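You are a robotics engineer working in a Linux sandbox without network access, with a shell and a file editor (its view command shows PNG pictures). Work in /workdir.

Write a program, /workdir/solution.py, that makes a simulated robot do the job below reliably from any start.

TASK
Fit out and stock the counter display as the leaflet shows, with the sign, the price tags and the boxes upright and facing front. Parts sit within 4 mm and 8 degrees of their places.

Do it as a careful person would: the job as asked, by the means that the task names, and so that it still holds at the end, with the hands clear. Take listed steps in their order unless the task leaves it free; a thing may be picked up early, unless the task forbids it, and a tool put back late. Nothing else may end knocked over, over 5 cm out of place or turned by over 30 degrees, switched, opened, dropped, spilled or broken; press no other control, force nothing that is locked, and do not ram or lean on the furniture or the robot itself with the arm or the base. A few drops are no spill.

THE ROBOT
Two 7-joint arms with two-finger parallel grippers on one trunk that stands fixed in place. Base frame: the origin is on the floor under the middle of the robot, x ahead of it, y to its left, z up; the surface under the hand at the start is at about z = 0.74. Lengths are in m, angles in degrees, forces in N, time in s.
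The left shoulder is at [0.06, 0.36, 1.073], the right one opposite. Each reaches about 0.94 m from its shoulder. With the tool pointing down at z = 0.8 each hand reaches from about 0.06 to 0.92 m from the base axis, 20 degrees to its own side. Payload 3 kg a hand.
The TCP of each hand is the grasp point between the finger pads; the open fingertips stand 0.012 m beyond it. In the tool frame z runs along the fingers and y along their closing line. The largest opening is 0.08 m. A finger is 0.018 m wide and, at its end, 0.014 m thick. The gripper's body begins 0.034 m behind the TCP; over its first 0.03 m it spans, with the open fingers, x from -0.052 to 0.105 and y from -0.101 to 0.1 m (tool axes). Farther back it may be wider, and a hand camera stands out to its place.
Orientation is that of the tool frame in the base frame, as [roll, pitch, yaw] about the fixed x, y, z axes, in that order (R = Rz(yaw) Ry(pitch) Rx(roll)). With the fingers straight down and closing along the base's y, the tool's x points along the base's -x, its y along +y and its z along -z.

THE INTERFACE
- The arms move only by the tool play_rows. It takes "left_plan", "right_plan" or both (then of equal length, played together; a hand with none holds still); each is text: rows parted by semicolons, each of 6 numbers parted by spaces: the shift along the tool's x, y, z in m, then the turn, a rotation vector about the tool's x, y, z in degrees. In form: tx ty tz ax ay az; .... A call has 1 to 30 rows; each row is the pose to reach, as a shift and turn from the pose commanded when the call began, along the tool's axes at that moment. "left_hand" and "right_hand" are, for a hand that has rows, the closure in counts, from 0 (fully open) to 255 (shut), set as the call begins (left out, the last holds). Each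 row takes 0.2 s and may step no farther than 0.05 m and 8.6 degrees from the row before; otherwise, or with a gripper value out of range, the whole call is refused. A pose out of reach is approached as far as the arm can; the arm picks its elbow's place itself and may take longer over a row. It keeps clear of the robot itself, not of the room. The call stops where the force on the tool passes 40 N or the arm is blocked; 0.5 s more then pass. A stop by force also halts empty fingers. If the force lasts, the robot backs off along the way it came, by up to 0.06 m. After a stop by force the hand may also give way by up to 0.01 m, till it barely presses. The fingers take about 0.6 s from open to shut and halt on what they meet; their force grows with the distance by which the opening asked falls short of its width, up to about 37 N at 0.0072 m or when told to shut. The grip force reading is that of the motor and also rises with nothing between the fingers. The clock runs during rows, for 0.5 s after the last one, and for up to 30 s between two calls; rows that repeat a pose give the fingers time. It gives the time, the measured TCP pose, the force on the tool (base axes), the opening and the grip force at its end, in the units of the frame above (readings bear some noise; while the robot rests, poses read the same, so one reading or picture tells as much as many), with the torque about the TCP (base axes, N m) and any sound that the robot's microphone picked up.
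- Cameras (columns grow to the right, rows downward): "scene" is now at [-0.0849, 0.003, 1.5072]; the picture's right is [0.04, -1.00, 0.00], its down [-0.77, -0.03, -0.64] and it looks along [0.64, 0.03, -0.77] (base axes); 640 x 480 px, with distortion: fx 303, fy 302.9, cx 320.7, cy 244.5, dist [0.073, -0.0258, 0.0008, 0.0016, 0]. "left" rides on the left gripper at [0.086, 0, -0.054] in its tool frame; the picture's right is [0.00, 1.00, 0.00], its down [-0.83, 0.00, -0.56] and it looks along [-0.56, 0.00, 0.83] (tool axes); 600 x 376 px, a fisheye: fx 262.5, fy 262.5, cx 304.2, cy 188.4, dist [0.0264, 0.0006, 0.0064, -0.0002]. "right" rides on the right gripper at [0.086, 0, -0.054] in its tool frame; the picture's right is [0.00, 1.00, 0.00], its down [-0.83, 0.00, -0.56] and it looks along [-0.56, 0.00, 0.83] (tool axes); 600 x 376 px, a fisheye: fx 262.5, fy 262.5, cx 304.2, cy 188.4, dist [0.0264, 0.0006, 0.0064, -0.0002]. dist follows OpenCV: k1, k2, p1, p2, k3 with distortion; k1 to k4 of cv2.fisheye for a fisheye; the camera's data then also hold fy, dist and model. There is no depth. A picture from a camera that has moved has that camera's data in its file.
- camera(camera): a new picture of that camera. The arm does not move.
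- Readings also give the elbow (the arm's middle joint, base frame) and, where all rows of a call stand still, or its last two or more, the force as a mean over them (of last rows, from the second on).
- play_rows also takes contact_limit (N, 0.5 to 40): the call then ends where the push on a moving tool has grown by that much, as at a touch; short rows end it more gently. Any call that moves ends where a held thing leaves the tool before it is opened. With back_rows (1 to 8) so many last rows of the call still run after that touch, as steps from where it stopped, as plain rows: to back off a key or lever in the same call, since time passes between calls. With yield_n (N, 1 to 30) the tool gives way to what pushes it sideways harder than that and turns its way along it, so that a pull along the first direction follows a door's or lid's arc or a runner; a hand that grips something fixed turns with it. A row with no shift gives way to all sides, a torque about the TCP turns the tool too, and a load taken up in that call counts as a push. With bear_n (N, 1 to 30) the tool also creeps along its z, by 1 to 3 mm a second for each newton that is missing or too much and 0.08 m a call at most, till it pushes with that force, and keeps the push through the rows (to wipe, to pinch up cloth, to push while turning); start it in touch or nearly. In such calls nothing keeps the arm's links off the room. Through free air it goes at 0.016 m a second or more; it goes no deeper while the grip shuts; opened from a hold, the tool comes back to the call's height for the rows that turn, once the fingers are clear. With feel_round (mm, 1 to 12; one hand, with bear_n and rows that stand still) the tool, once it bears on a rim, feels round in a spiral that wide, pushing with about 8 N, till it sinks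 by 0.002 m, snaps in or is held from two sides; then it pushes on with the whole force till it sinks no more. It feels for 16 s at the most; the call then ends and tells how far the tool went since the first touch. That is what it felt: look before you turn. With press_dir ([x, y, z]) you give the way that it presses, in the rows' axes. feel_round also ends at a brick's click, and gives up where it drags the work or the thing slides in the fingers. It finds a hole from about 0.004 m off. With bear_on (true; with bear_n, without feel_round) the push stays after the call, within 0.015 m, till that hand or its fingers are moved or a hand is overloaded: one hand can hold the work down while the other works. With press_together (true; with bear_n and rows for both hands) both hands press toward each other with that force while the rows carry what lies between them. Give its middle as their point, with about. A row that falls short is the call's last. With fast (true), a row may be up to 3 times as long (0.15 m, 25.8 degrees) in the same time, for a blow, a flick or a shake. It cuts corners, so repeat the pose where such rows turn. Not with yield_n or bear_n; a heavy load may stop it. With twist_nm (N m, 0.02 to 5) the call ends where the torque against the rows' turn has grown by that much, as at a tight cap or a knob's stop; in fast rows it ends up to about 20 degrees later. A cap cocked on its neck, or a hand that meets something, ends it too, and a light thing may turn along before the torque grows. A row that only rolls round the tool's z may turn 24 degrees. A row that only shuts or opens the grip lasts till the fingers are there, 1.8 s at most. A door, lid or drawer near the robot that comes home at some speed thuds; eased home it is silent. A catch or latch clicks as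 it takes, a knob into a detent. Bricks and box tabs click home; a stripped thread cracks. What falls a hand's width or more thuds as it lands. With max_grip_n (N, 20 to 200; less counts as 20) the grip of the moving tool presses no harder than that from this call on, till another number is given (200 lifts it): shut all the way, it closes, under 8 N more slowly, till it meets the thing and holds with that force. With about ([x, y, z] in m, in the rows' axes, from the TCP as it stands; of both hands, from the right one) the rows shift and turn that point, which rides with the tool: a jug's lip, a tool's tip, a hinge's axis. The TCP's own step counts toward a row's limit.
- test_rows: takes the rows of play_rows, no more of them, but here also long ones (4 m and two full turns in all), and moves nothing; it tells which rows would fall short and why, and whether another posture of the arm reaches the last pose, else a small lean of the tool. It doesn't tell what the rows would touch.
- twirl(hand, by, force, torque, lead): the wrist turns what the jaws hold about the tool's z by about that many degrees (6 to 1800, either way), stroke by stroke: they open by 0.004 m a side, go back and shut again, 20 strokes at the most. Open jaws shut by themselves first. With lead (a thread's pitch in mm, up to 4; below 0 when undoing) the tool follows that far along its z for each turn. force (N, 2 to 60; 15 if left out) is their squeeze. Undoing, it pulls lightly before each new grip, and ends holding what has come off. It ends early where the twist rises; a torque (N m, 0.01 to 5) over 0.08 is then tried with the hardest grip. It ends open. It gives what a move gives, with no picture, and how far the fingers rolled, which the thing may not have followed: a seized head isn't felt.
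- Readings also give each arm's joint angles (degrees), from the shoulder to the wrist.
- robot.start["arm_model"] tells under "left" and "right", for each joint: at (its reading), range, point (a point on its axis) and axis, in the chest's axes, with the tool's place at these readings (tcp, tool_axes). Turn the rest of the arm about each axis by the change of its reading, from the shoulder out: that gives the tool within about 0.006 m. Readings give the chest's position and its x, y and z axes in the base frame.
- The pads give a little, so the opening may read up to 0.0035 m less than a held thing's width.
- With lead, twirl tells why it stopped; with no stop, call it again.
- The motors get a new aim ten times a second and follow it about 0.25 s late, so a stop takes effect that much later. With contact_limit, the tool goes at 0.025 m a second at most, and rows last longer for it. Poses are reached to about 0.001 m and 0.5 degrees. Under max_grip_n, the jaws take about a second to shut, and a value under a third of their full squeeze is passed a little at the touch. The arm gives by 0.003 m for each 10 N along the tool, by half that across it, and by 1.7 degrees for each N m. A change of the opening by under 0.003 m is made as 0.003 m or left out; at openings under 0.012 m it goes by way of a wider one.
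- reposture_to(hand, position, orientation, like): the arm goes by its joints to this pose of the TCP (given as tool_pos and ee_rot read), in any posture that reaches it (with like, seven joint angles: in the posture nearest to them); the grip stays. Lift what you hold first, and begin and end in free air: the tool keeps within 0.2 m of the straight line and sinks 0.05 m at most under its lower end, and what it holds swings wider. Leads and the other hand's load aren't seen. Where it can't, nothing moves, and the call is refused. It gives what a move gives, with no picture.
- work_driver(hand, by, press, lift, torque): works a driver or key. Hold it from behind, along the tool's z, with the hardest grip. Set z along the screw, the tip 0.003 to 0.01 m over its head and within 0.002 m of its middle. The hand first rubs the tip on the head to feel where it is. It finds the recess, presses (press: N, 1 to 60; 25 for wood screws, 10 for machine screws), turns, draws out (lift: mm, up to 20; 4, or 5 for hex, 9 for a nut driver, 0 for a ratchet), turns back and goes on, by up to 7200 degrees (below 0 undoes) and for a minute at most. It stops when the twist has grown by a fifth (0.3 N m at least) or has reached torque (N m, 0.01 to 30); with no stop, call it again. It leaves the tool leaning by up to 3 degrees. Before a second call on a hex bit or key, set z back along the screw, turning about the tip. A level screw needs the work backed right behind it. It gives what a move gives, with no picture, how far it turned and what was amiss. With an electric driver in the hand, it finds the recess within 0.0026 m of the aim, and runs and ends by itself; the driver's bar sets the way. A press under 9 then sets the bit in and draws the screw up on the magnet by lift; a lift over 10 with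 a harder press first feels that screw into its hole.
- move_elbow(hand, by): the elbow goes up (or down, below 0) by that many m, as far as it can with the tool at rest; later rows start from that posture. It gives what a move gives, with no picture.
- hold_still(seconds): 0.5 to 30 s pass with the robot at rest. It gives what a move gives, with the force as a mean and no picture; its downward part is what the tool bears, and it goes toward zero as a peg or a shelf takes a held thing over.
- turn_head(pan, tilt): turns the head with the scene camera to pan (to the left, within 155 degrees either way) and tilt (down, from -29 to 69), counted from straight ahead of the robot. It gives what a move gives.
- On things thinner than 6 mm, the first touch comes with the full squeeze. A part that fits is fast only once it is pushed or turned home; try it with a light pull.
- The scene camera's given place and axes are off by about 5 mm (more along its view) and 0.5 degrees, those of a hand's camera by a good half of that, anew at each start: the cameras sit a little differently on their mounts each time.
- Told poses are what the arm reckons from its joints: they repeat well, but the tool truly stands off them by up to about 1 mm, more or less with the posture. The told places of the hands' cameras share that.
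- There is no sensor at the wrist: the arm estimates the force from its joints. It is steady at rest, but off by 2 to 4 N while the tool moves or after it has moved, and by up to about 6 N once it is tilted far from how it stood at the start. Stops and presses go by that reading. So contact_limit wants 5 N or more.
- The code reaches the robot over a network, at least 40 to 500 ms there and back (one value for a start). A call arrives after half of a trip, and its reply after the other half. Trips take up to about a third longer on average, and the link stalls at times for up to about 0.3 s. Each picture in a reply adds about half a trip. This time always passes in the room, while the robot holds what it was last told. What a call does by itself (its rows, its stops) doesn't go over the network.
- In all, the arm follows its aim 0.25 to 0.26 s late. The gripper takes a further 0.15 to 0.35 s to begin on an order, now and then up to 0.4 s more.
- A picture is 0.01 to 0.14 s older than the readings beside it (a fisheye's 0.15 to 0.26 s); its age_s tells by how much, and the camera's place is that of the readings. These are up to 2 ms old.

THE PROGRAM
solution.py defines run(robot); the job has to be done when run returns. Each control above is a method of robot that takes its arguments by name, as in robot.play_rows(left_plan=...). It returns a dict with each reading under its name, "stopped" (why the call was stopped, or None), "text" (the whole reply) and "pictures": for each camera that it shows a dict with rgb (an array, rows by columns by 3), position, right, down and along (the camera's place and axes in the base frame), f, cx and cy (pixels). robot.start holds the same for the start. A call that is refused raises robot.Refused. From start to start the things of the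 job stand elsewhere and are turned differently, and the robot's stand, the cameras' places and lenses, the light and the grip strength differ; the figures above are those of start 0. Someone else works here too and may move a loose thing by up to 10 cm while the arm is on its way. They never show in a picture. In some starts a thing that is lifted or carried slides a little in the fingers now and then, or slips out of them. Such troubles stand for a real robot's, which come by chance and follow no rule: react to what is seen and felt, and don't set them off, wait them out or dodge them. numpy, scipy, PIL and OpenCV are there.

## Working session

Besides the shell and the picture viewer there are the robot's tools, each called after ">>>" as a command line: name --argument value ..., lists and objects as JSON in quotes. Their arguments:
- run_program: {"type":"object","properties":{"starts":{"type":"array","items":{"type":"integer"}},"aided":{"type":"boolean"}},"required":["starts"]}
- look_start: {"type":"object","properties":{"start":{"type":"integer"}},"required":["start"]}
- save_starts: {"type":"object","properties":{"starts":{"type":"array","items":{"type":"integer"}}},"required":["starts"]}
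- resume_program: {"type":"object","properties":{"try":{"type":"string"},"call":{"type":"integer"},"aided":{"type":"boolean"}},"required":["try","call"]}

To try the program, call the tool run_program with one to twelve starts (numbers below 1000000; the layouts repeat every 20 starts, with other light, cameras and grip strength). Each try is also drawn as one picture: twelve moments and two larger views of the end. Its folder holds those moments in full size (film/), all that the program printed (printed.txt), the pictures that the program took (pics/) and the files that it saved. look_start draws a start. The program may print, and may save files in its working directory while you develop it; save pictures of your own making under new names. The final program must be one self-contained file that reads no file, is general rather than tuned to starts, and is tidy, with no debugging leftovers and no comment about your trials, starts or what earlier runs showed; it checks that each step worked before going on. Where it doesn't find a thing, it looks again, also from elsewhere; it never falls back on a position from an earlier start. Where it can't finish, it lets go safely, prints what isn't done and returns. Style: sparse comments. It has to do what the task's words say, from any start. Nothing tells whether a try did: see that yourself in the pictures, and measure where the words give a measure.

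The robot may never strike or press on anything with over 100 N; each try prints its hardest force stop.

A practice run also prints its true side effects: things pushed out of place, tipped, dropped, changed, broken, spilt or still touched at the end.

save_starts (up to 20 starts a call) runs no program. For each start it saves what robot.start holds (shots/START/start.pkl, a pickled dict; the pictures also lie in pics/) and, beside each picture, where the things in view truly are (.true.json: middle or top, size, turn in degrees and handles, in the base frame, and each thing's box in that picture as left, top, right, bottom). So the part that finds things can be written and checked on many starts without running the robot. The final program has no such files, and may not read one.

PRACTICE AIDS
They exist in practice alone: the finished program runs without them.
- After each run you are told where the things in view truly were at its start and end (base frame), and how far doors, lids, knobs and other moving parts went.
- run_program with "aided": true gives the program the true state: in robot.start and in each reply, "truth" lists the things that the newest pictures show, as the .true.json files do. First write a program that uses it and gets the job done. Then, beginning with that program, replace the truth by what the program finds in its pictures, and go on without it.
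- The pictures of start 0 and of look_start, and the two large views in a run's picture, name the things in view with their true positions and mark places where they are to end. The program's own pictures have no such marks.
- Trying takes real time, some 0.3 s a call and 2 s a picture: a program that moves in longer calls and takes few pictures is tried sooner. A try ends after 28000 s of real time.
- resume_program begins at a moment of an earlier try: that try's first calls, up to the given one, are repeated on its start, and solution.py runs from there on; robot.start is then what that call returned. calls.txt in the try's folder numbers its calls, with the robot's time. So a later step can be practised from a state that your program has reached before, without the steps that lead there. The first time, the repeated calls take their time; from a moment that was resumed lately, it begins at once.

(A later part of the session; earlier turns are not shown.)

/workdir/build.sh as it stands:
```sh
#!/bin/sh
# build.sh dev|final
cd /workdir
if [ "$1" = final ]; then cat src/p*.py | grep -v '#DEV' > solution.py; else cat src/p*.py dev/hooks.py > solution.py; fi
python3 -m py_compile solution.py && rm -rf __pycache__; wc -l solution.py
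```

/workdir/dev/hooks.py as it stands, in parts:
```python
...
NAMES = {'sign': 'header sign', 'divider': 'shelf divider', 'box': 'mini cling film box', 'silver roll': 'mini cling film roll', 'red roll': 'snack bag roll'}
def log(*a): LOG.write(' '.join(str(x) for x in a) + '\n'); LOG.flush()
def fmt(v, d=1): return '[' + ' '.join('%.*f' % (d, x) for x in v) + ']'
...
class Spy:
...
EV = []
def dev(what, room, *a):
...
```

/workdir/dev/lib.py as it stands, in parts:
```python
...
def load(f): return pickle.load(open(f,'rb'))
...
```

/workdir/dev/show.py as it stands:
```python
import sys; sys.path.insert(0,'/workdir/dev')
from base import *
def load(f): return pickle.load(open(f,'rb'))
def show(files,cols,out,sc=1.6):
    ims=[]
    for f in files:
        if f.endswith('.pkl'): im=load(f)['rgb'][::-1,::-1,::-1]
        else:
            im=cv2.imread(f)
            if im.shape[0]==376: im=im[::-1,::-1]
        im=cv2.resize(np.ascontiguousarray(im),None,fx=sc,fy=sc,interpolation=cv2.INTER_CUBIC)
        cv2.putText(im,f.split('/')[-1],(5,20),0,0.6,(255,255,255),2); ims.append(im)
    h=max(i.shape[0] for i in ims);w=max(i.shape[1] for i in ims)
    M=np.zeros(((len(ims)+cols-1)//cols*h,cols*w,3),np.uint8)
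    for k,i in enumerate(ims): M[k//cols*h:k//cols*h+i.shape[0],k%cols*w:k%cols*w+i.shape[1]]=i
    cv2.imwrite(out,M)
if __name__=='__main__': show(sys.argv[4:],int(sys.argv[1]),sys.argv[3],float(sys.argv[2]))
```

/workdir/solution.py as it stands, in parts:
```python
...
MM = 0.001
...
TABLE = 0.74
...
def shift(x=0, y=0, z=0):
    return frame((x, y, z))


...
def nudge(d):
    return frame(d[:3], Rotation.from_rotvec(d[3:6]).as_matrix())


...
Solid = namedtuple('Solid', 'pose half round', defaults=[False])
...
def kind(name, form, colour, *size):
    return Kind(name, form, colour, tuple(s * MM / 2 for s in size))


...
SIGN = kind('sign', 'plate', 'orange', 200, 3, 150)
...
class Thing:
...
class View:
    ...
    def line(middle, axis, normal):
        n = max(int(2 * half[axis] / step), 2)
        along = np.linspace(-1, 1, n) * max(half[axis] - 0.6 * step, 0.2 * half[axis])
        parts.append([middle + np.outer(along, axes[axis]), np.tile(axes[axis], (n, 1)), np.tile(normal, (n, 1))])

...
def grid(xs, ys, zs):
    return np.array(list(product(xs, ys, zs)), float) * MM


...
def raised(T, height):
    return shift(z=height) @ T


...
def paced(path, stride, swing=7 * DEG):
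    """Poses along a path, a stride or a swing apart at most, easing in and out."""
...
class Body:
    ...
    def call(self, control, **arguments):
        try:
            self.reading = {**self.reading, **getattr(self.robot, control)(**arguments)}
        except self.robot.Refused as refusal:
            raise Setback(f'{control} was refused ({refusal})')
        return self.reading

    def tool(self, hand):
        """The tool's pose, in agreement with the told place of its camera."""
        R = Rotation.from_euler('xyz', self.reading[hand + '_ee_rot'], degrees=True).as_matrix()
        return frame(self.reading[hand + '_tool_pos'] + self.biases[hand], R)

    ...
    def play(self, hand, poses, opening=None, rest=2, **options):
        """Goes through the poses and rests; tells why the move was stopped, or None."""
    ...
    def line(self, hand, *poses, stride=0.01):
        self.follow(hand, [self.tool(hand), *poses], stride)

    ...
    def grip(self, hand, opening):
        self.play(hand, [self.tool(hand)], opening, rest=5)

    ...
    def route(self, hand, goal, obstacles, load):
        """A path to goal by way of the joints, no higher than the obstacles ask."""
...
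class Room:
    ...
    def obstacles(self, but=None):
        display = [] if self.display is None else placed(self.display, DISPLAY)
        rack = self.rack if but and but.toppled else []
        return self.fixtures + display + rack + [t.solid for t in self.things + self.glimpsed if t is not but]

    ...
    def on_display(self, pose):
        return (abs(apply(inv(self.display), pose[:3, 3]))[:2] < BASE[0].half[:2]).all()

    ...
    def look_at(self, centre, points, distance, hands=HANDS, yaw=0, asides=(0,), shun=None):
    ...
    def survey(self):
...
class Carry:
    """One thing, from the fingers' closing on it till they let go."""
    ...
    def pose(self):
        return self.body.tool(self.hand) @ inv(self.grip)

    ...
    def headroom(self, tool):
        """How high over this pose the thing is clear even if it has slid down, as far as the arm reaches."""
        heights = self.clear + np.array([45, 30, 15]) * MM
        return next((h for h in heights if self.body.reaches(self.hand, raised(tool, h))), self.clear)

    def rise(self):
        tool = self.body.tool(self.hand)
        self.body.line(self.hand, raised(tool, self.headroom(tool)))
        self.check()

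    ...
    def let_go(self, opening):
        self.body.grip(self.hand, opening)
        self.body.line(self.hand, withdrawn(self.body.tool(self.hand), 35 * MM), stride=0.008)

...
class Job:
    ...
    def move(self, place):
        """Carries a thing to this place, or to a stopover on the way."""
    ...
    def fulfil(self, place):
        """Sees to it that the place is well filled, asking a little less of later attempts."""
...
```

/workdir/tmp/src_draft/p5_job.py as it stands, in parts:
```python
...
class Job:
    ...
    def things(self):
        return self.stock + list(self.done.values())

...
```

```bash
cd /workdir && cat tmp/show.py; cat dev/hooks.py; cat dev/resume.py; cat dev/lib.py; ls runs/057_start400/pics | grep png | tr '\n' ' ' | cut -c1-700; echo;  ls runs/057_start411/pics | grep png | tr '\n' ' '
```

```text
exec(open('/workdir/dev/lib.py').read())
run='/workdir/runs/'+sys.argv[1]; E=evs(run); ims=[]
for n in map(int,sys.argv[3:]):
    e=min(E,key=lambda e:abs(e['pic']-n)+0.1*(e['pic']>n))
    v=rview(run,n,e); im=draw(v,[],sc=1.2); cv2.putText(im,str(n),(5,25),0,0.9,(255,255,255),2); ims.append(im)
tile(ims,int(sys.argv[2]))


# ================= dev hooks
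import pickle, time, traceback
LOG = open('log.txt', 'w'); REC = []; STATE = {'n': 0, 'truth': None, 'pic': None, 'calls': 0}
NAMES = {'sign': 'header sign', 'divider': 'shelf divider', 'box': 'mini cling film box', 'silver roll': 'mini cling film roll', 'red roll': 'snack bag roll'}
def log(*a): LOG.write(' '.join(str(x) for x in a) + '\n'); LOG.flush()
def fmt(v, d=1): return '[' + ' '.join('%.*f' % (d, x) for x in v) + ']'
UN = np.array([MM] * 3 + [DEG] * 3)
def vs_truth(kind, pose):
    name = NAMES.get(kind.name, kind.name.replace(' tag', ' price tag'))
    c = [t for t in STATE['truth'] or [] if t['name'] == name]
    if not c: return ''
    t = min(c, key=lambda t: norm(np.array(t['centre']) - pose[:3, 3])); e = apply(inv(level(pose)), t['centre']) / MM
    if norm(e) > 130: return ''
    return 'true%s y%.0f t%s' % (fmt(e), (t['yaw'] - heading(pose) + 90) % 180 - 90, t['tilt'])
class Spy:
    def __init__(s, r): s.r = r; s.start = r.start; s.Refused = r.Refused; STATE['truth'] = r.start.get('truth')
    def __getattr__(s, name):
        f = getattr(s.r, name)
        def call(**kw):
            STATE['calls'] += 1
            try: r = f(**kw)
            except s.r.Refused as e: log('REFUSED', name, e); raise
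            if r.get('truth'): STATE['truth'] = r['truth']
            if name == 'camera':
                STATE['n'] += 1; p = dict(r['pictures'][kw['camera']]); ok, png = cv2.imencode('.png', p.pop('rgb')); p['png'] = png
                p['state'] = {k: v for k, v in {**(REC[-1][3] if REC else s.start), **r}.items() if k not in ('pictures', 'text', 'arm_model')}; p['camera'] = kw['camera']
                pickle.dump(p, open('p%03d.pkl' % STATE['n'], 'wb'))
            elif name != 'test_rows':
                h = kw.get('hand') or ('left' if 'left_plan' in kw else 'right')
                REC.append((STATE['calls'], name, {k: v for k, v in kw.items()}, {k: v for k, v in r.items() if k != 'pictures'}))
                if name not in ('play_rows', 'turn_head'): log('   #%d' % STATE['calls'], name, h, r.get(h + '_joint angles'))
                if r['stopped'] and 'contact_limit' not in kw: log('   #%d STOP' % STATE['calls'], r['stopped'][:250])
                extra = [l for l in r['text'].split('\n') if 'sound' in l.lower() or 'heard' in l.lower()]
                if extra: log('   #%d' % STATE['calls'], extra)
            return r
        return call
EV = []
def dev(what, room, *a):
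    b = room.body; n = STATE['n']; ev = dict(what=what, pic=n, call=STATE['calls'], mounts=dict(b.mounts), whites=dict(b.whites), display=room.display,
        things=[(t.kind.name, t.pose.copy()) for t in room.things], truth=STATE['truth'])
    for x in a:
        if isinstance(x, Thing): ev['kind'] = x.kind.name; ev['pose'] = x.pose.copy(); ev['index'] = room.things.index(x) if x in room.things else None
        elif isinstance(x, Fit): ev['fit'] = tuple(x)
        elif isinstance(x, np.ndarray) and x.shape == (4, 4): ev['grip'] = x.copy()
    if what == 'measure' and room.on_display(a[1].pose): what = ev['what'] = 'post'
    elif what == 'measure': what = ev['what'] = 'pre'
    EV.append(ev); pre = '  %s p%d #%d' % (what, n, STATE['calls'])
    if what == 'calibrated':
        t = [t for t in STATE['truth'] or [] if t['name'] == 'counter display']
        log(pre, '%.2f' % a[0].support, fmt(a[0].pose[:3, 3] / MM), '%.1f' % heading(a[0].pose), t and (t[0]['centre'], t[0]['yaw']))
    elif what == 'survey': log(pre, len(room.things), '; '.join(t.kind.name[:3] + vs_truth(t.kind, t.pose)[4:-3] for t in room.things))
    elif what == 'grasp':
        g = a[1]; z = g.grip[:3, 2]; ev['grasp'] = tuple(g._replace(thing=room.things.index(g.thing))); ev['place'] = a[0].name
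        log('%s: %s c%.1f s%.0f cam%+d ln%.0f rl%.0f rel%s t=%.0f' % (a[0].name, g.hand[0], g.cost, g.grip[0, 3] / MM, np.sign(g.grip[0, 0]), np.arcsin(z[0]) / DEG, np.arctan2(z[1], -z[2]) / DEG, fmt(offset(room.display @ a[0].pose, g.release)[1:3] / MM, 0), b.reading['t']))
    elif what in ('pre', 'post', 'again', 'near', 'shown', 'hunt'):
        v, t, f = a; log(pre, 'sup%.2f' % f.support, fmt(offset(t.pose, f.pose) / UN), 'e%.2f' % f.ends, vs_truth(t.kind, f.pose), *['th%.0f n%d' % (np.arctan2(f.pose[2, 1], f.pose[2, 2]) / DEG, f.count)] * bool(t.kind.form == 'plate' and (t.toppled or what in ('hunt', 'shown'))))
    elif what in ('gripped', 'watch'):
        v, t, g = a[:3]; h = v.hand; T = b.tool(h) @ inv(g)
        if what == 'gripped': STATE['g0'] = g.copy()
        log(pre, 'op%.1f' % (b.opening(h) / MM), 'F' + fmt(b.reading[h + '_ft_force']), vs_truth(t.kind, T), 'd' + fmt(offset(inv(STATE['g0']), inv(g)) / UN))
    elif what == 'slide': log(pre, 'm%.2f' % a[1], fmt((offset(np.eye(4), a[0]) / UN)[[0, 2, 4]]))
    elif what == 'sight': log(pre, 'sup%.2f/%d' % (a[0].support, a[0].count), fmt((offset(room.display, a[0].pose) / UN)[[0, 1, 2, 5]]))
    elif what == 'down': log(pre, 'short%.1f' % (a[2] / MM), 'F' + fmt(b.reading[a[0] + '_ft_force']), (b.reading['stopped'] or '')[:30], 'q' + fmt(b.reading[a[0] + '_joint angles'], 0))
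    elif what == 'note': log(pre, *[x for x in a if isinstance(x, (str, int, float))])
def final(spy):
    if not STATE['truth']: return
    spy.turn_head(pan=0, tilt=50); spy.camera(camera='scene'); TT = STATE['truth']; D = EV[-1]['display'].copy(); worst = []
    td = [t for t in TT if t['name'] == 'counter display']
    if td: D[:2, 3] = td[0]['centre'][:2]
    for p in leaflet_steps():
        name = NAMES.get(p.kind.name, p.kind.name.replace(' tag', ' price tag')); S = D @ p.pose; c = [t for t in TT if t['name'] == name]
        if p.kind == GREEN: continue
        e = min([apply(inv(S), t['centre']) / MM for t in c] or [np.full(3, 99.)], key=norm); worst.append((norm(e), p.name, fmt(e)))
    worst.sort(reverse=True); log('FINAL', sum(w[0] > 30 for w in worst), 'unseen;', '; '.join('%s %s' % w[1:] for w in [w for w in worst if w[0] < 30][:2]))
_run = run
def run(robot):
    t0 = time.time()
    try: spy = Spy(robot); _run(spy); final(spy)
    except Exception: log(traceback.format_exc()); print(traceback.format_exc()[-600:])
    pickle.dump((EV, REC), open('ev.pkl', 'wb')); log('real %.0f s cpu %.0f' % (time.time() - t0, time.process_time()))
"""python3 dev/resume.py TEST.py RUN:CALL [RUN:CALL ...] -> solution.py that goes on from those moments (practice only)"""
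import sys,base64,zlib,subprocess
exec(open('/workdir/dev/lib.py').read())
states=[]
for a in sys.argv[2:]:
    name,call=a.split(':'); call=int(call); run='/workdir/runs/'+name; n=name.split('start')[1]
    E,R=load(run+'/ev.pkl'); e=[e for e in E if e['call']<=call][-1]
    nxt=[x for x in E if x['call']>call]
    if nxt and nxt[0]['what'] in ('grasp','note','post','pre'): e=nxt[0]
    st=load(f'/workdir/shots/{n}/start.pkl'); st={k:v for k,v in st.items()}
    st['pictures']={h:{**p,'rgb':np.full((376,600,3),128,np.uint8)} for h,p in st['pictures'].items() if h!='scene'}
    rd={}
    for r in R:
        if r[0]<=call: rd.update(r[3])
    first=[x for x in E if x['what']=='grasp'][0]
    states.append(dict(start=st,t=rd['t'],reading=rd,display=e['display'],mounts=e['mounts'],whites=e['whites'],things=e['things'],first=first['things'],place=[x['place'] for x in E if x['what']=='grasp' and x['call']<=call][-1],tool=rd['left_tool_pos']+rd['right_tool_pos']))
blob=base64.b64encode(zlib.compress(pickle.dumps(states))).decode()
subprocess.run(['/workdir/build.sh','dev'])
open('/workdir/solution.py','a').write('''

import base64, zlib
STATES = pickle.loads(zlib.decompress(base64.b64decode(%r)))
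KINDS = {k.name: k for k in [DIVIDER, SIGN, BOX, GREEN, RED, SILVER, *TAGS.values()]}
def restore(robot):
    s = min(STATES, key=lambda s: abs(s['t'] - robot.start['t']) + 100 * norm(np.array(s['tool']) - (robot.start['left_tool_pos'] + robot.start['right_tool_pos'])))
    robot.start = {**s['start'], **s['reading'], **{k: v for k, v in robot.start.items() if k != 'pictures'}, 'arm_model': s['start']['arm_model'], 'chest position': s['start']['chest position'], 'chest axes': s['start']['chest axes']}
    job = Job(robot); room = job.room; job.body.mounts, job.body.whites, room.display = s['mounts'], s['whites'], s['display']
    room.things = [Thing(KINDS[k], p) for k, p in s['things']]
    room.rack = [x for k, p in s['first'] if KINDS[k].form == 'plate' for x in holder(Thing(KINDS[k], p))]
    job.emptied = [Thing(KINDS[k], p) for k, p in s['first'] if not any(norm(t.pose[:3, 3] - p[:3, 3]) < 0.01 for t in room.things)]
    for place in job.steps:
        if place.name == s['place']: break
        job.done[place.name] = min((t for t in room.things if t.kind == place.kind), key=lambda t: norm((t.pose - room.display @ place.pose)[:3, 3]))
    return job, s
def place_of(job, name): return [p for p in job.steps if p.name == name][0]
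def true_err(job, name):
    p = place_of(job, name); return vs_truth(p.kind, job.room.display @ p.pose)
'''%blob+open(sys.argv[1]).read()+'''
def run(robot):
    try: spy = Spy(robot); job, s = restore(spy); test(job, s, spy)
    except Exception: log(traceback.format_exc()); print(traceback.format_exc()[-900:])
    pickle.dump((EV, REC), open('ev.pkl', 'wb'))
''')
import sys,pickle,glob,time
for f in sorted(glob.glob('/workdir/src/p*.py')): exec(compile(open(f).read(),f,'exec'))
np.set_printoptions(precision=2,suppress=True,linewidth=170)
def load(f): return pickle.load(open(f,'rb'))
def tpose(t): return shift(*t['centre'])@turn('z',t['yaw'])
def tool_of(st,h): return frame(st[h+'_tool_pos'],Rotation.from_euler('xyz',st[h+'_ee_rot'],degrees=True).as_matrix())
def hand_of(name): return 'right' if name in('red','green','dr0','dr1','dr2','rackr') else 'left'
def dview(n,name,mounts=None):
    p=load(f'/workdir/data/{n}/{name}.pkl')
    if name=='scene': return View(p)
    h=hand_of(name); return View(p,mounts[h] if mounts else np.eye(4),None,h,p['state'][h+'_opening'])
KN={'header sign':SIGN,'shelf divider':DIVIDER,'mini cling film box':BOX,'mini cling film roll':SILVER,'snack bag roll':RED,**{c+' price tag':k for c,k in TAGS.items()}}
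def truth(n): return load(f'/workdir/data/{n}/start.pkl')['truth']
def tdisp(TT):
    t=[t for t in TT if t['name']=='counter display'][0]; T=tpose(t); T[2,3]=TABLE; return T
def draw(v,solids,blockers=(),sc=2,creases=(0,1,2),flip=True,col=(0,0,255),im=None):
    if im is None:
        im=(np.clip(v.rgb*(0.6+0.4*v.usable[...,None])*190,0,255)).astype(np.uint8)[:,:,::-1]
        im=cv2.resize(im,None,fx=sc,fy=sc,interpolation=cv2.INTER_CUBIC)
    for s in solids:
        P=outline(s,v.eye,creases)[0]
        if len(P):
            for u in (v.project(P[~hidden(P,v.eye,blockers)])+0.5)*sc-0.5:
                if abs(u).max()<5000: cv2.circle(im,(int(round(u[0])),int(round(u[1]))),1,col,-1)
    return np.ascontiguousarray(im[::-1,::-1]) if flip and v.fisheye else im
def tile(ims,cols,out='/workdir/tmp/a.png'):
    h=max(i.shape[0] for i in ims);w=max(i.shape[1] for i in ims)
    M=np.zeros(((len(ims)+cols-1)//cols*h,cols*w,3),np.uint8)
    for k,i in enumerate(ims): M[k//cols*h:k//cols*h+i.shape[0],k%cols*w:k%cols*w+i.shape[1]]=i
    cv2.imwrite(out,M)
def crop(v,solids,P,w=60,h=40,sc=5,more=()):
    im=draw(v,solids,sc=sc,flip=False); im=draw(v,more,sc=sc,flip=False,col=(0,255,0),im=im); u=v.project(np.array([P]))[0]*sc
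    im=np.pad(im,((900,900),(900,900),(0,0))); x,y=int(u[0])+900,int(u[1])+900
    return np.ascontiguousarray(im[y-h*sc:y+h*sc,x-w*sc:x+w*sc][::-1,::-1])
def rview(run,n,ev=None):
    p=load(f'{run}/p{n:03d}.pkl'); p['rgb']=cv2.imdecode(p['png'],1); h=p['camera']
    if h=='scene': return View(p)
    st=p['state']
    if h+'_tool_pos' not in st: st=[r for r in load(f'{run}/ev.pkl')[1] if r[0]<=ev['call']][-1][3]
    return View(p,ev['mounts'][h] if ev else np.eye(4),ev['whites'].get(h) if ev else None,h,st[h+'_opening'])
KINDS={k.name:k for k in [DIVIDER,SIGN,BOX,GREEN,RED,SILVER,*TAGS.values()]}
def evs(run): return load(f'{run}/ev.pkl')[0]
NAMES = {'sign': 'header sign', 'divider': 'shelf divider', 'box': 'mini cling film box', 'silver roll': 'mini cling film roll', 'red roll': 'snack bag roll'}
def true_of(e,pose,lim=0.02):
    name=NAMES.get(e['kind'],e['kind'].replace(' tag',' price tag'))
    c=[t for t in e['truth'] or [] if t['name']==name and norm(np.array(t['centre'])-pose[:3,3])<lim]
    return c[0] if c else None
def world(e,skip=True):
    ths=[Thing(KINDS[k],p) for i,(k,p) in enumerate(e['things']) if not(skip and i==e.get('index'))]
    return placed(e['display'],DISPLAY)+[t.solid for t in ths]
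RUNS=sorted(glob.glob('/workdir/runs/01[01]_*'))
import os
def rawview(run,n,mounts,whites,R,call):
    p=load(f"{run}/p{n:03d}.pkl"); p['rgb']=cv2.imdecode(p['png'],1); h=p['camera']; st=p['state']
    if h=='scene': return View(p)
    if h+'_tool_pos' not in st: st=[r for r in R if r[0]<=call][-1][3]
    v=View(p,mounts[h],whites.get(h),h,st[h+'_opening']); v.reading=tool_of(st,h); return v
def recal(run,E,R):
    if not os.path.exists(run+'/recal.pkl'):
        e=E[0]; vs=[rawview(run,n,{h:np.eye(4) for h in HANDS},e['whites'],R,3) for n in range(2,8)]
        f,m=calibrate(vs,e['fit'][0],[Thing(KINDS[k],p).solid for k,p in e['things']]); pickle.dump((f.pose,m),open(run+'/recal.pkl','wb'))
    return load(run+'/recal.pkl')
def each(whats,form=None,runs=None):
    for run in runs or RUNS:
        E,R=load(run+'/ev.pkl'); old=run.split('/')[-1]<'012'
        if old: disp,mounts=recal(run,E,R)
        for e in E:
            if e['what'] in whats and (form is None or KINDS[e['kind']].form in form):
                if old: e['mounts'],e['display']=mounts,disp
                e['run']=run; e['R']=R; e['E']=E
                yield e,rawview(run,e['pic'],e['mounts'],e['whites'],R,e['call'])
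000_left.png 000_right.png 000_scene.png 005_scene.png 009_left.png 012_left.png 014_left.png 021_right.png 024_right.png 026_right.png 029_right.png 031_right.png 035_left.png 038_left.png 043_left.png 050_right.png 057_right.png 065_right.png 069_right.png 076_right.png 090_right.png 092_right.png 099_right.png 106_right.png 125_left.png 137_right.png 147_left.png 155_right.png 162_left.png 165_left.png 171_scene.png 176_left.png 184_right.png 186_right.png 188_right.png 191_right.png 196_left.png 203_right.png 210_left.png 218_right.png 220_right.png 225_left.png 230_right.png 232_right.png 234_right.png 238_right.png 246_left.png 253_right.png 255_right.png 257_right.png 259_right.png 26

000_left.png 000_right.png 000_scene.png 005_scene.png 008_left.png 010_left.png 013_left.png 020_right.png 022_right.png 027_right.png 031_right.png 034_right.png 040_left.png 043_left.png 048_left.png 057_right.png 064_right.png 071_right.png 075_right.png 083_right.png 091_right.png 099_left.png 105_left.png 111_left.png 116_left.png 123_left.png 135_left.png 138_left.png 144_left.png 151_left.png 154_left.png 161_left.png 176_left.png 178_left.png 180_left.png 187_left.png 193_left.png 197_left.png 203_left.png 213_left.png 220_right.png 226_right.png 233_right.png 241_right.png 243_right.png 249_left.png 252_left.png 254_left.png 256_left.png 258_left.png 260_left.png 262_left.png 265_left.png 267_left.png 269_left.png 271_left.png 273_left.png 275_left.png 278_left.png 280_left.png 282_left.png 284_left.png 288_left.png 291_left.png 293_left.png 295_left.png 297_left.png 299_left.png 302_left.png 304_left.png 306_left.png 308_left.png 310_left.png 313_left.png 315_left.png 317_left.png 
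```

```bash
cd /workdir && python3 - <<'EOF'
import cv2,numpy as np
fs=['057_start400/pics/184_right','057_start400/pics/186_right','057_start400/pics/196_left','057_start411/pics/249_left','057_start411/pics/252_left','057_start411/pics/254_left']
ims=[cv2.resize(cv2.imread('runs/'+f+'.png')[::-1,::-1],None,fx=1.25,fy=1.25,interpolation=cv2.INTER_CUBIC) for f in fs]
cv2.imwrite('tmp/a.png',np.vstack([np.hstack(ims[i:i+2]) for i in (0,2,4)]))
EOF
cat tmp/x5.py; cat dev/anom.py | head -30; python3 -c "
import pickle
s=pickle.load(open('/workdir/shots/0/start.pkl','rb'))
print(s['arm_model']['left']['range'])
import json,glob
print(json.load(open(glob.glob('/workdir/shots/0/pics/*scene.true.json')[0]))[:3] if glob.glob('/workdir/shots/0/pics/*scene.true.json') else glob.glob('/workdir/shots/0/*'))"
```

```text
def test(job, s, spy):
    for name in ('silver roll, back', 'silver roll, front', 'red roll, top', 'silver roll, top'):
        job.fulfil(place_of(job, name)); log(true_err(job, name))
import sys,re,glob
import numpy as np
last=''
def vec(s): return np.array([float(x) for x in s.split()])
for run in sorted(sum([glob.glob('/workdir/runs/'+a) for a in sys.argv[1:]],[])):
    print('==',run.split('/')[-1]); head=cur=''
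    for l in open(run+'/log.txt'):
        l=l.rstrip(); bad=False
        if not l.startswith(' '):
            if re.match(r'[a-z ,]+: [lr] c',l): head=cur=l; continue
            bad=True
        if 'reposture' in l or 'hold_still' in l or ' STOP ' in l and 'held thing' in l or 'SETBACK stopped' in l or l.startswith('real'): continue
        w=l.split()[0] if l.split() else ''
        m=re.search(r'true\[([^\]]*)\] y(\S+) t(\S+)',l)
        if m and w in('pre','post','gripped','watch'):
            e=vec(m.group(1))
            if norm:=np.linalg.norm(e):
                if 'roll' in cur: bad|= (abs(e[0])>4 or abs(e[1])>3 or abs(e[2])>3) and norm<25
                else: bad|=abs(e).max()>2.9 or abs(float(m.group(2)))>2 or (float(m.group(3))>2 and w!='watch')
        if w in('pre','post'):
            m=re.search(r'sup(\S+) \[([^\]]*)\]',l); e=vec(m.group(2))
            bad|=float(m.group(1))<0.5 or abs(e[:3]).max()>(5 if w=='pre' else 4) or abs(e[3:]).max()>2.5
        if w in('shown',): bad=True
        if w=='again':
            m=re.search(r'sup(\S+) \[([^\]]*)\]',l); e=vec(m.group(2)); bad|=float(m.group(1))<0.55 or abs(e[:3]).max()>4.5 or abs(e[3:]).max()>2.5
        if w=='near':
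            m=re.search(r'sup(\S+) \[([^\]]*)\] e(\S+)',l); e=vec(m.group(2)); bad|=float(m.group(1))<0.42 or float(m.group(3))<0.3 or np.linalg.norm(e[:3])>4
        if w=='slide':
            m=re.search(r' m(\S+) \[([^\]]*)\]',l); bad|=abs(vec(m.group(2))).max()>3 and float(m.group(1))>0.6
        if w=='watch': bad|=abs(vec(re.search(r' d\[([^\]]*)\]',l).group(1))).max()>3.5
[[-164.0, 164.0], [-99.0, 99.0], [-164.0, 164.0], [6.0, 174.0], [-164.0, 164.0], [-33.0, 179.0], [-209.0, 119.0]]Traceback (most recent call last):
  File "<string>", line 6, in <module>
    print(json.load(open(glob.glob('/workdir/shots/0/pics/*scene.true.json')[0]))[:3] if glob.glob('/workdir/shots/0/pics/*scene.true.json') else glob.glob('/workdir/shots/0/*'))
          ~~~~~~~~~~~~~~~~~~~~~~~~~~~~~~~~~~~~~~~~~~~~~~~~~~~~~~~~~~~~~~~~~~~~~~~^^^^
KeyError: slice(None, 3, None)
```

View /workdir/tmp/a.png

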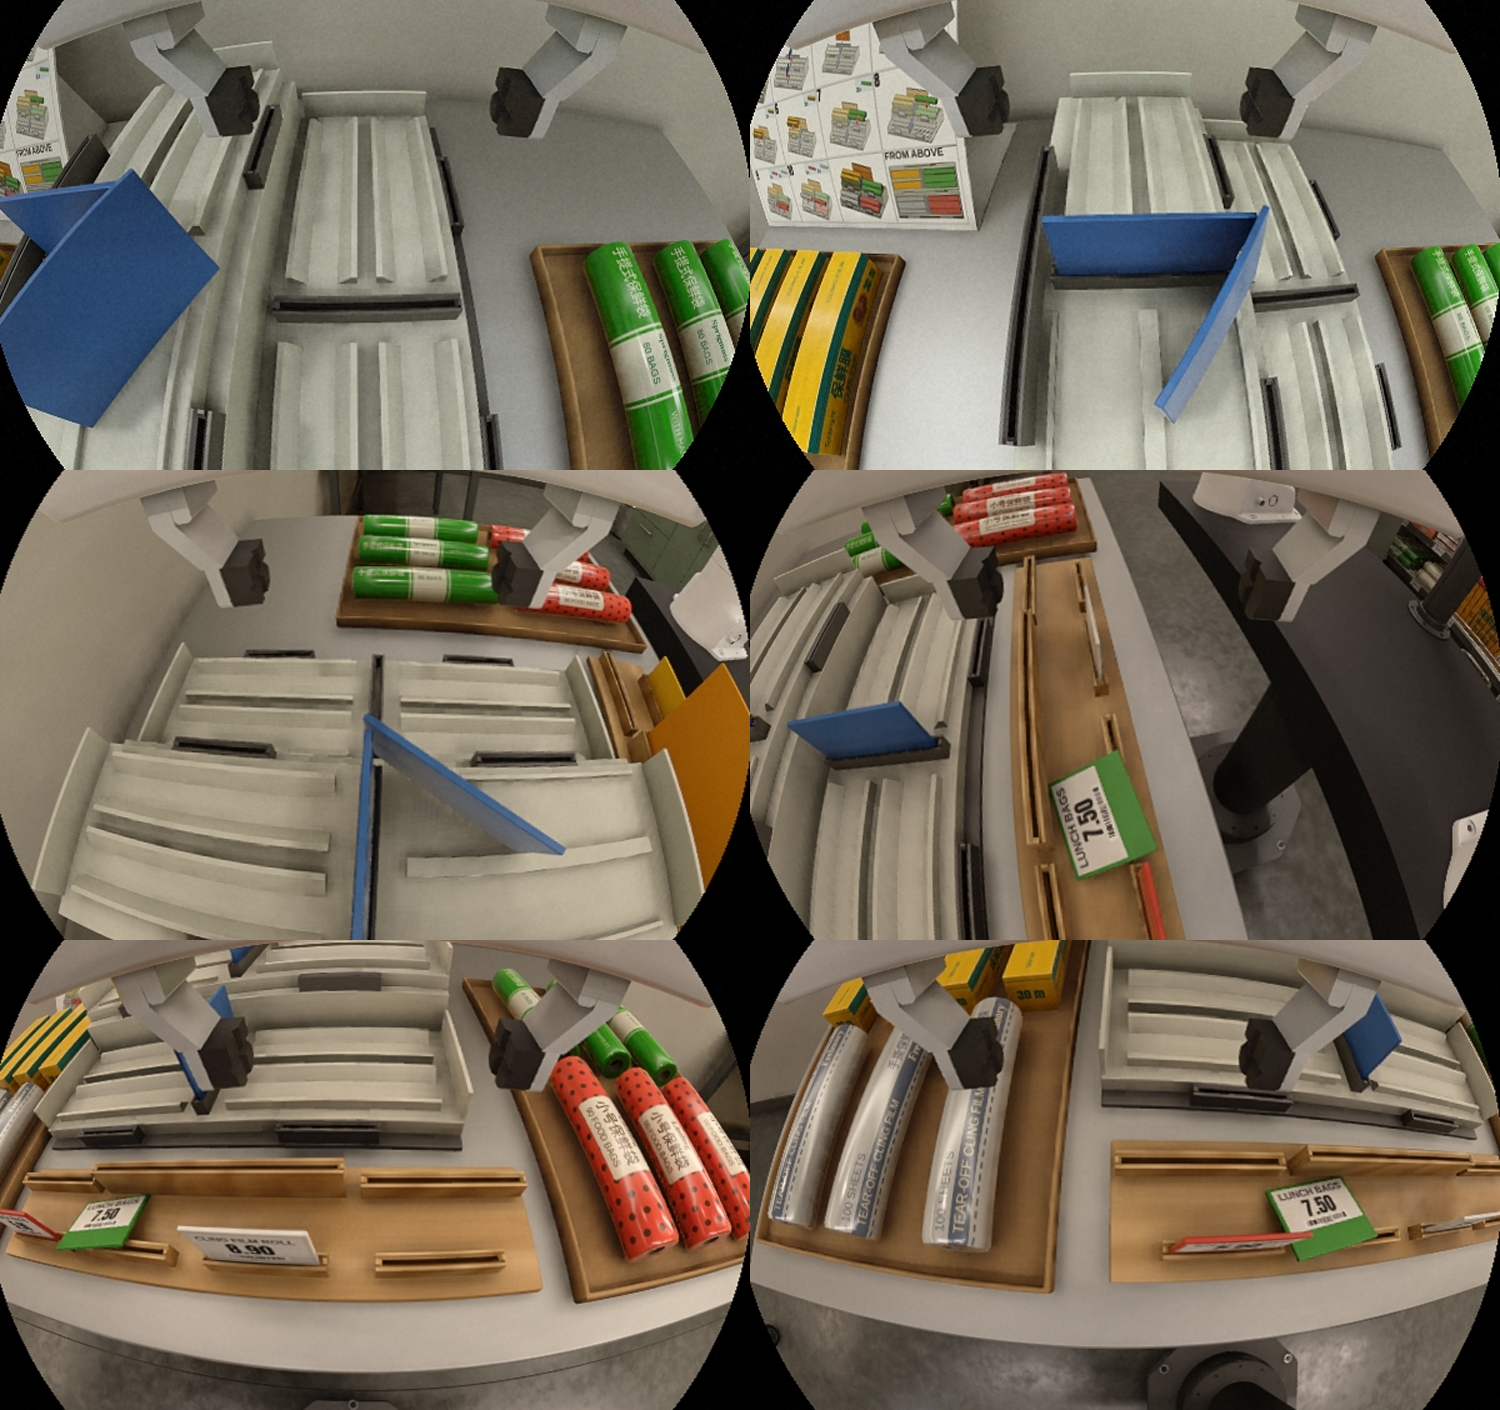

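```bash
cd /workdir && python3 -c "
import json,glob
d=json.load(open(glob.glob('/workdir/shots/0/pics/*scene.true.json')[0])); print(type(d), list(d)[:5]); v=list(d.values())[0]; print(str(v)[:600])"
cat > dev/drops.py <<'EOF'

# ================= practice harness: let plates fall on purpose and record views
DROP = np.random.default_rng(int(time.time() * 1000) % 100000)
class Dropped(BaseException): pass
def drop_somewhere(carry, target):
    body, hand = carry.body, carry.hand
    phase = DROP.choice(3, p=[0.15, 0.7, 0.15]); tool = body.tool(hand)
    if phase == 0: body.line(hand, raised(tool, DROP.uniform(0.3, 1) * carry.headroom(tool)))
    else:
        carry.rise(); above = raised(target @ carry.grip, carry.headroom(target @ carry.grip))
        load = Solid(inv(carry.grip) @ shift(z=-12 * MM), np.array(carry.kind.half) + [0, 0, 12 * MM])
        rows = paced(body.route(hand, above, carry.room.obstacles(carry.thing), load), 0.042)
        k = len(rows) if phase == 2 else DROP.integers(1, len(rows))
        body.play(hand, rows[:k])
        if phase == 2: body.line(hand, raised(above, -DROP.uniform(0, 0.035)) @ nudge(np.r_[DROP.normal(size=2) * 0.003, 0, 0, 0, 0]))
        else:
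            body.play(hand, rows[k:k + 3], 0.02, rest=2); return phase
    body.grip(hand, 0.02); return phase
def collect(job):
    room, body = job.room, job.body; room.survey(); plain = Carry.deliver
    for place in job.steps[:7]:
        if place.kind == SIGN or DROP.random() < 0.3:
            Carry.deliver = plain; job.fulfil(place); continue
        def deliver(carry, target):
            phase = drop_somewhere(carry, target); body.call('hold_still', seconds=1); lost = carry.pose
            carry.let_go(carry.grasp.slack); room.things.remove(carry.thing); first = DROP.uniform(-20, 20)
            ceiling = TABLE + (0.13 if room.on_display(lost) else 0.03); centre = np.r_[lost[:2, 3], (TABLE + ceiling) / 2]
            points = centre + grid((-60, 0, 60), (-60, 0, 60), [20])
            for yaw in (0, 100, -100): room.look_at(centre, points, 0.24, yaw=first + yaw)
            name = NAMES.get(carry.kind.name, carry.kind.name.replace(' tag', ' price tag'))
            c = [t for t in STATE['truth'] if t['name'] == name and not any(k.kind == carry.kind and norm(k.pose[:3, 3] - t['centre']) < 0.01 for k in room.things)]
            dev('fallen', room, Thing(carry.kind, lost)); EV[-1]['rack'] = [tuple(s) for s in room.rack]; EV[-1]['true'] = c; EV[-1]['place'] = place.name
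            log('FALLEN', carry.kind.name, phase, 'p%d' % STATE['n'], '#%d' % STATE['calls'], fmt(lost[:3, 3], 3), [(t['centre'], t['yaw'], t['tilt']) for t in c])
            for t in c[:1]: room.fixtures.append(Solid(shift(*t['centre']), np.array([0.03, 0.03, 0.015])))
            raise Dropped()
        Carry.deliver = deliver; job.failed = []
        try: job.move(place)
        except Dropped: pass
        except Setback as s: log('SETBACK', s)
def run(robot):
    try: spy = Spy(robot); collect(Job(spy))
    except Exception: log(traceback.format_exc()); print(traceback.format_exc()[-300:])
    pickle.dump((EV, REC), open('ev.pkl', 'wb'))
EOF
./build.sh dev; cat dev/drops.py >> solution.py; python3 -m py_compile solution.py
```

```text
<class 'dict'> ['time_s', 'things']
0.0
1983 solution.py
```

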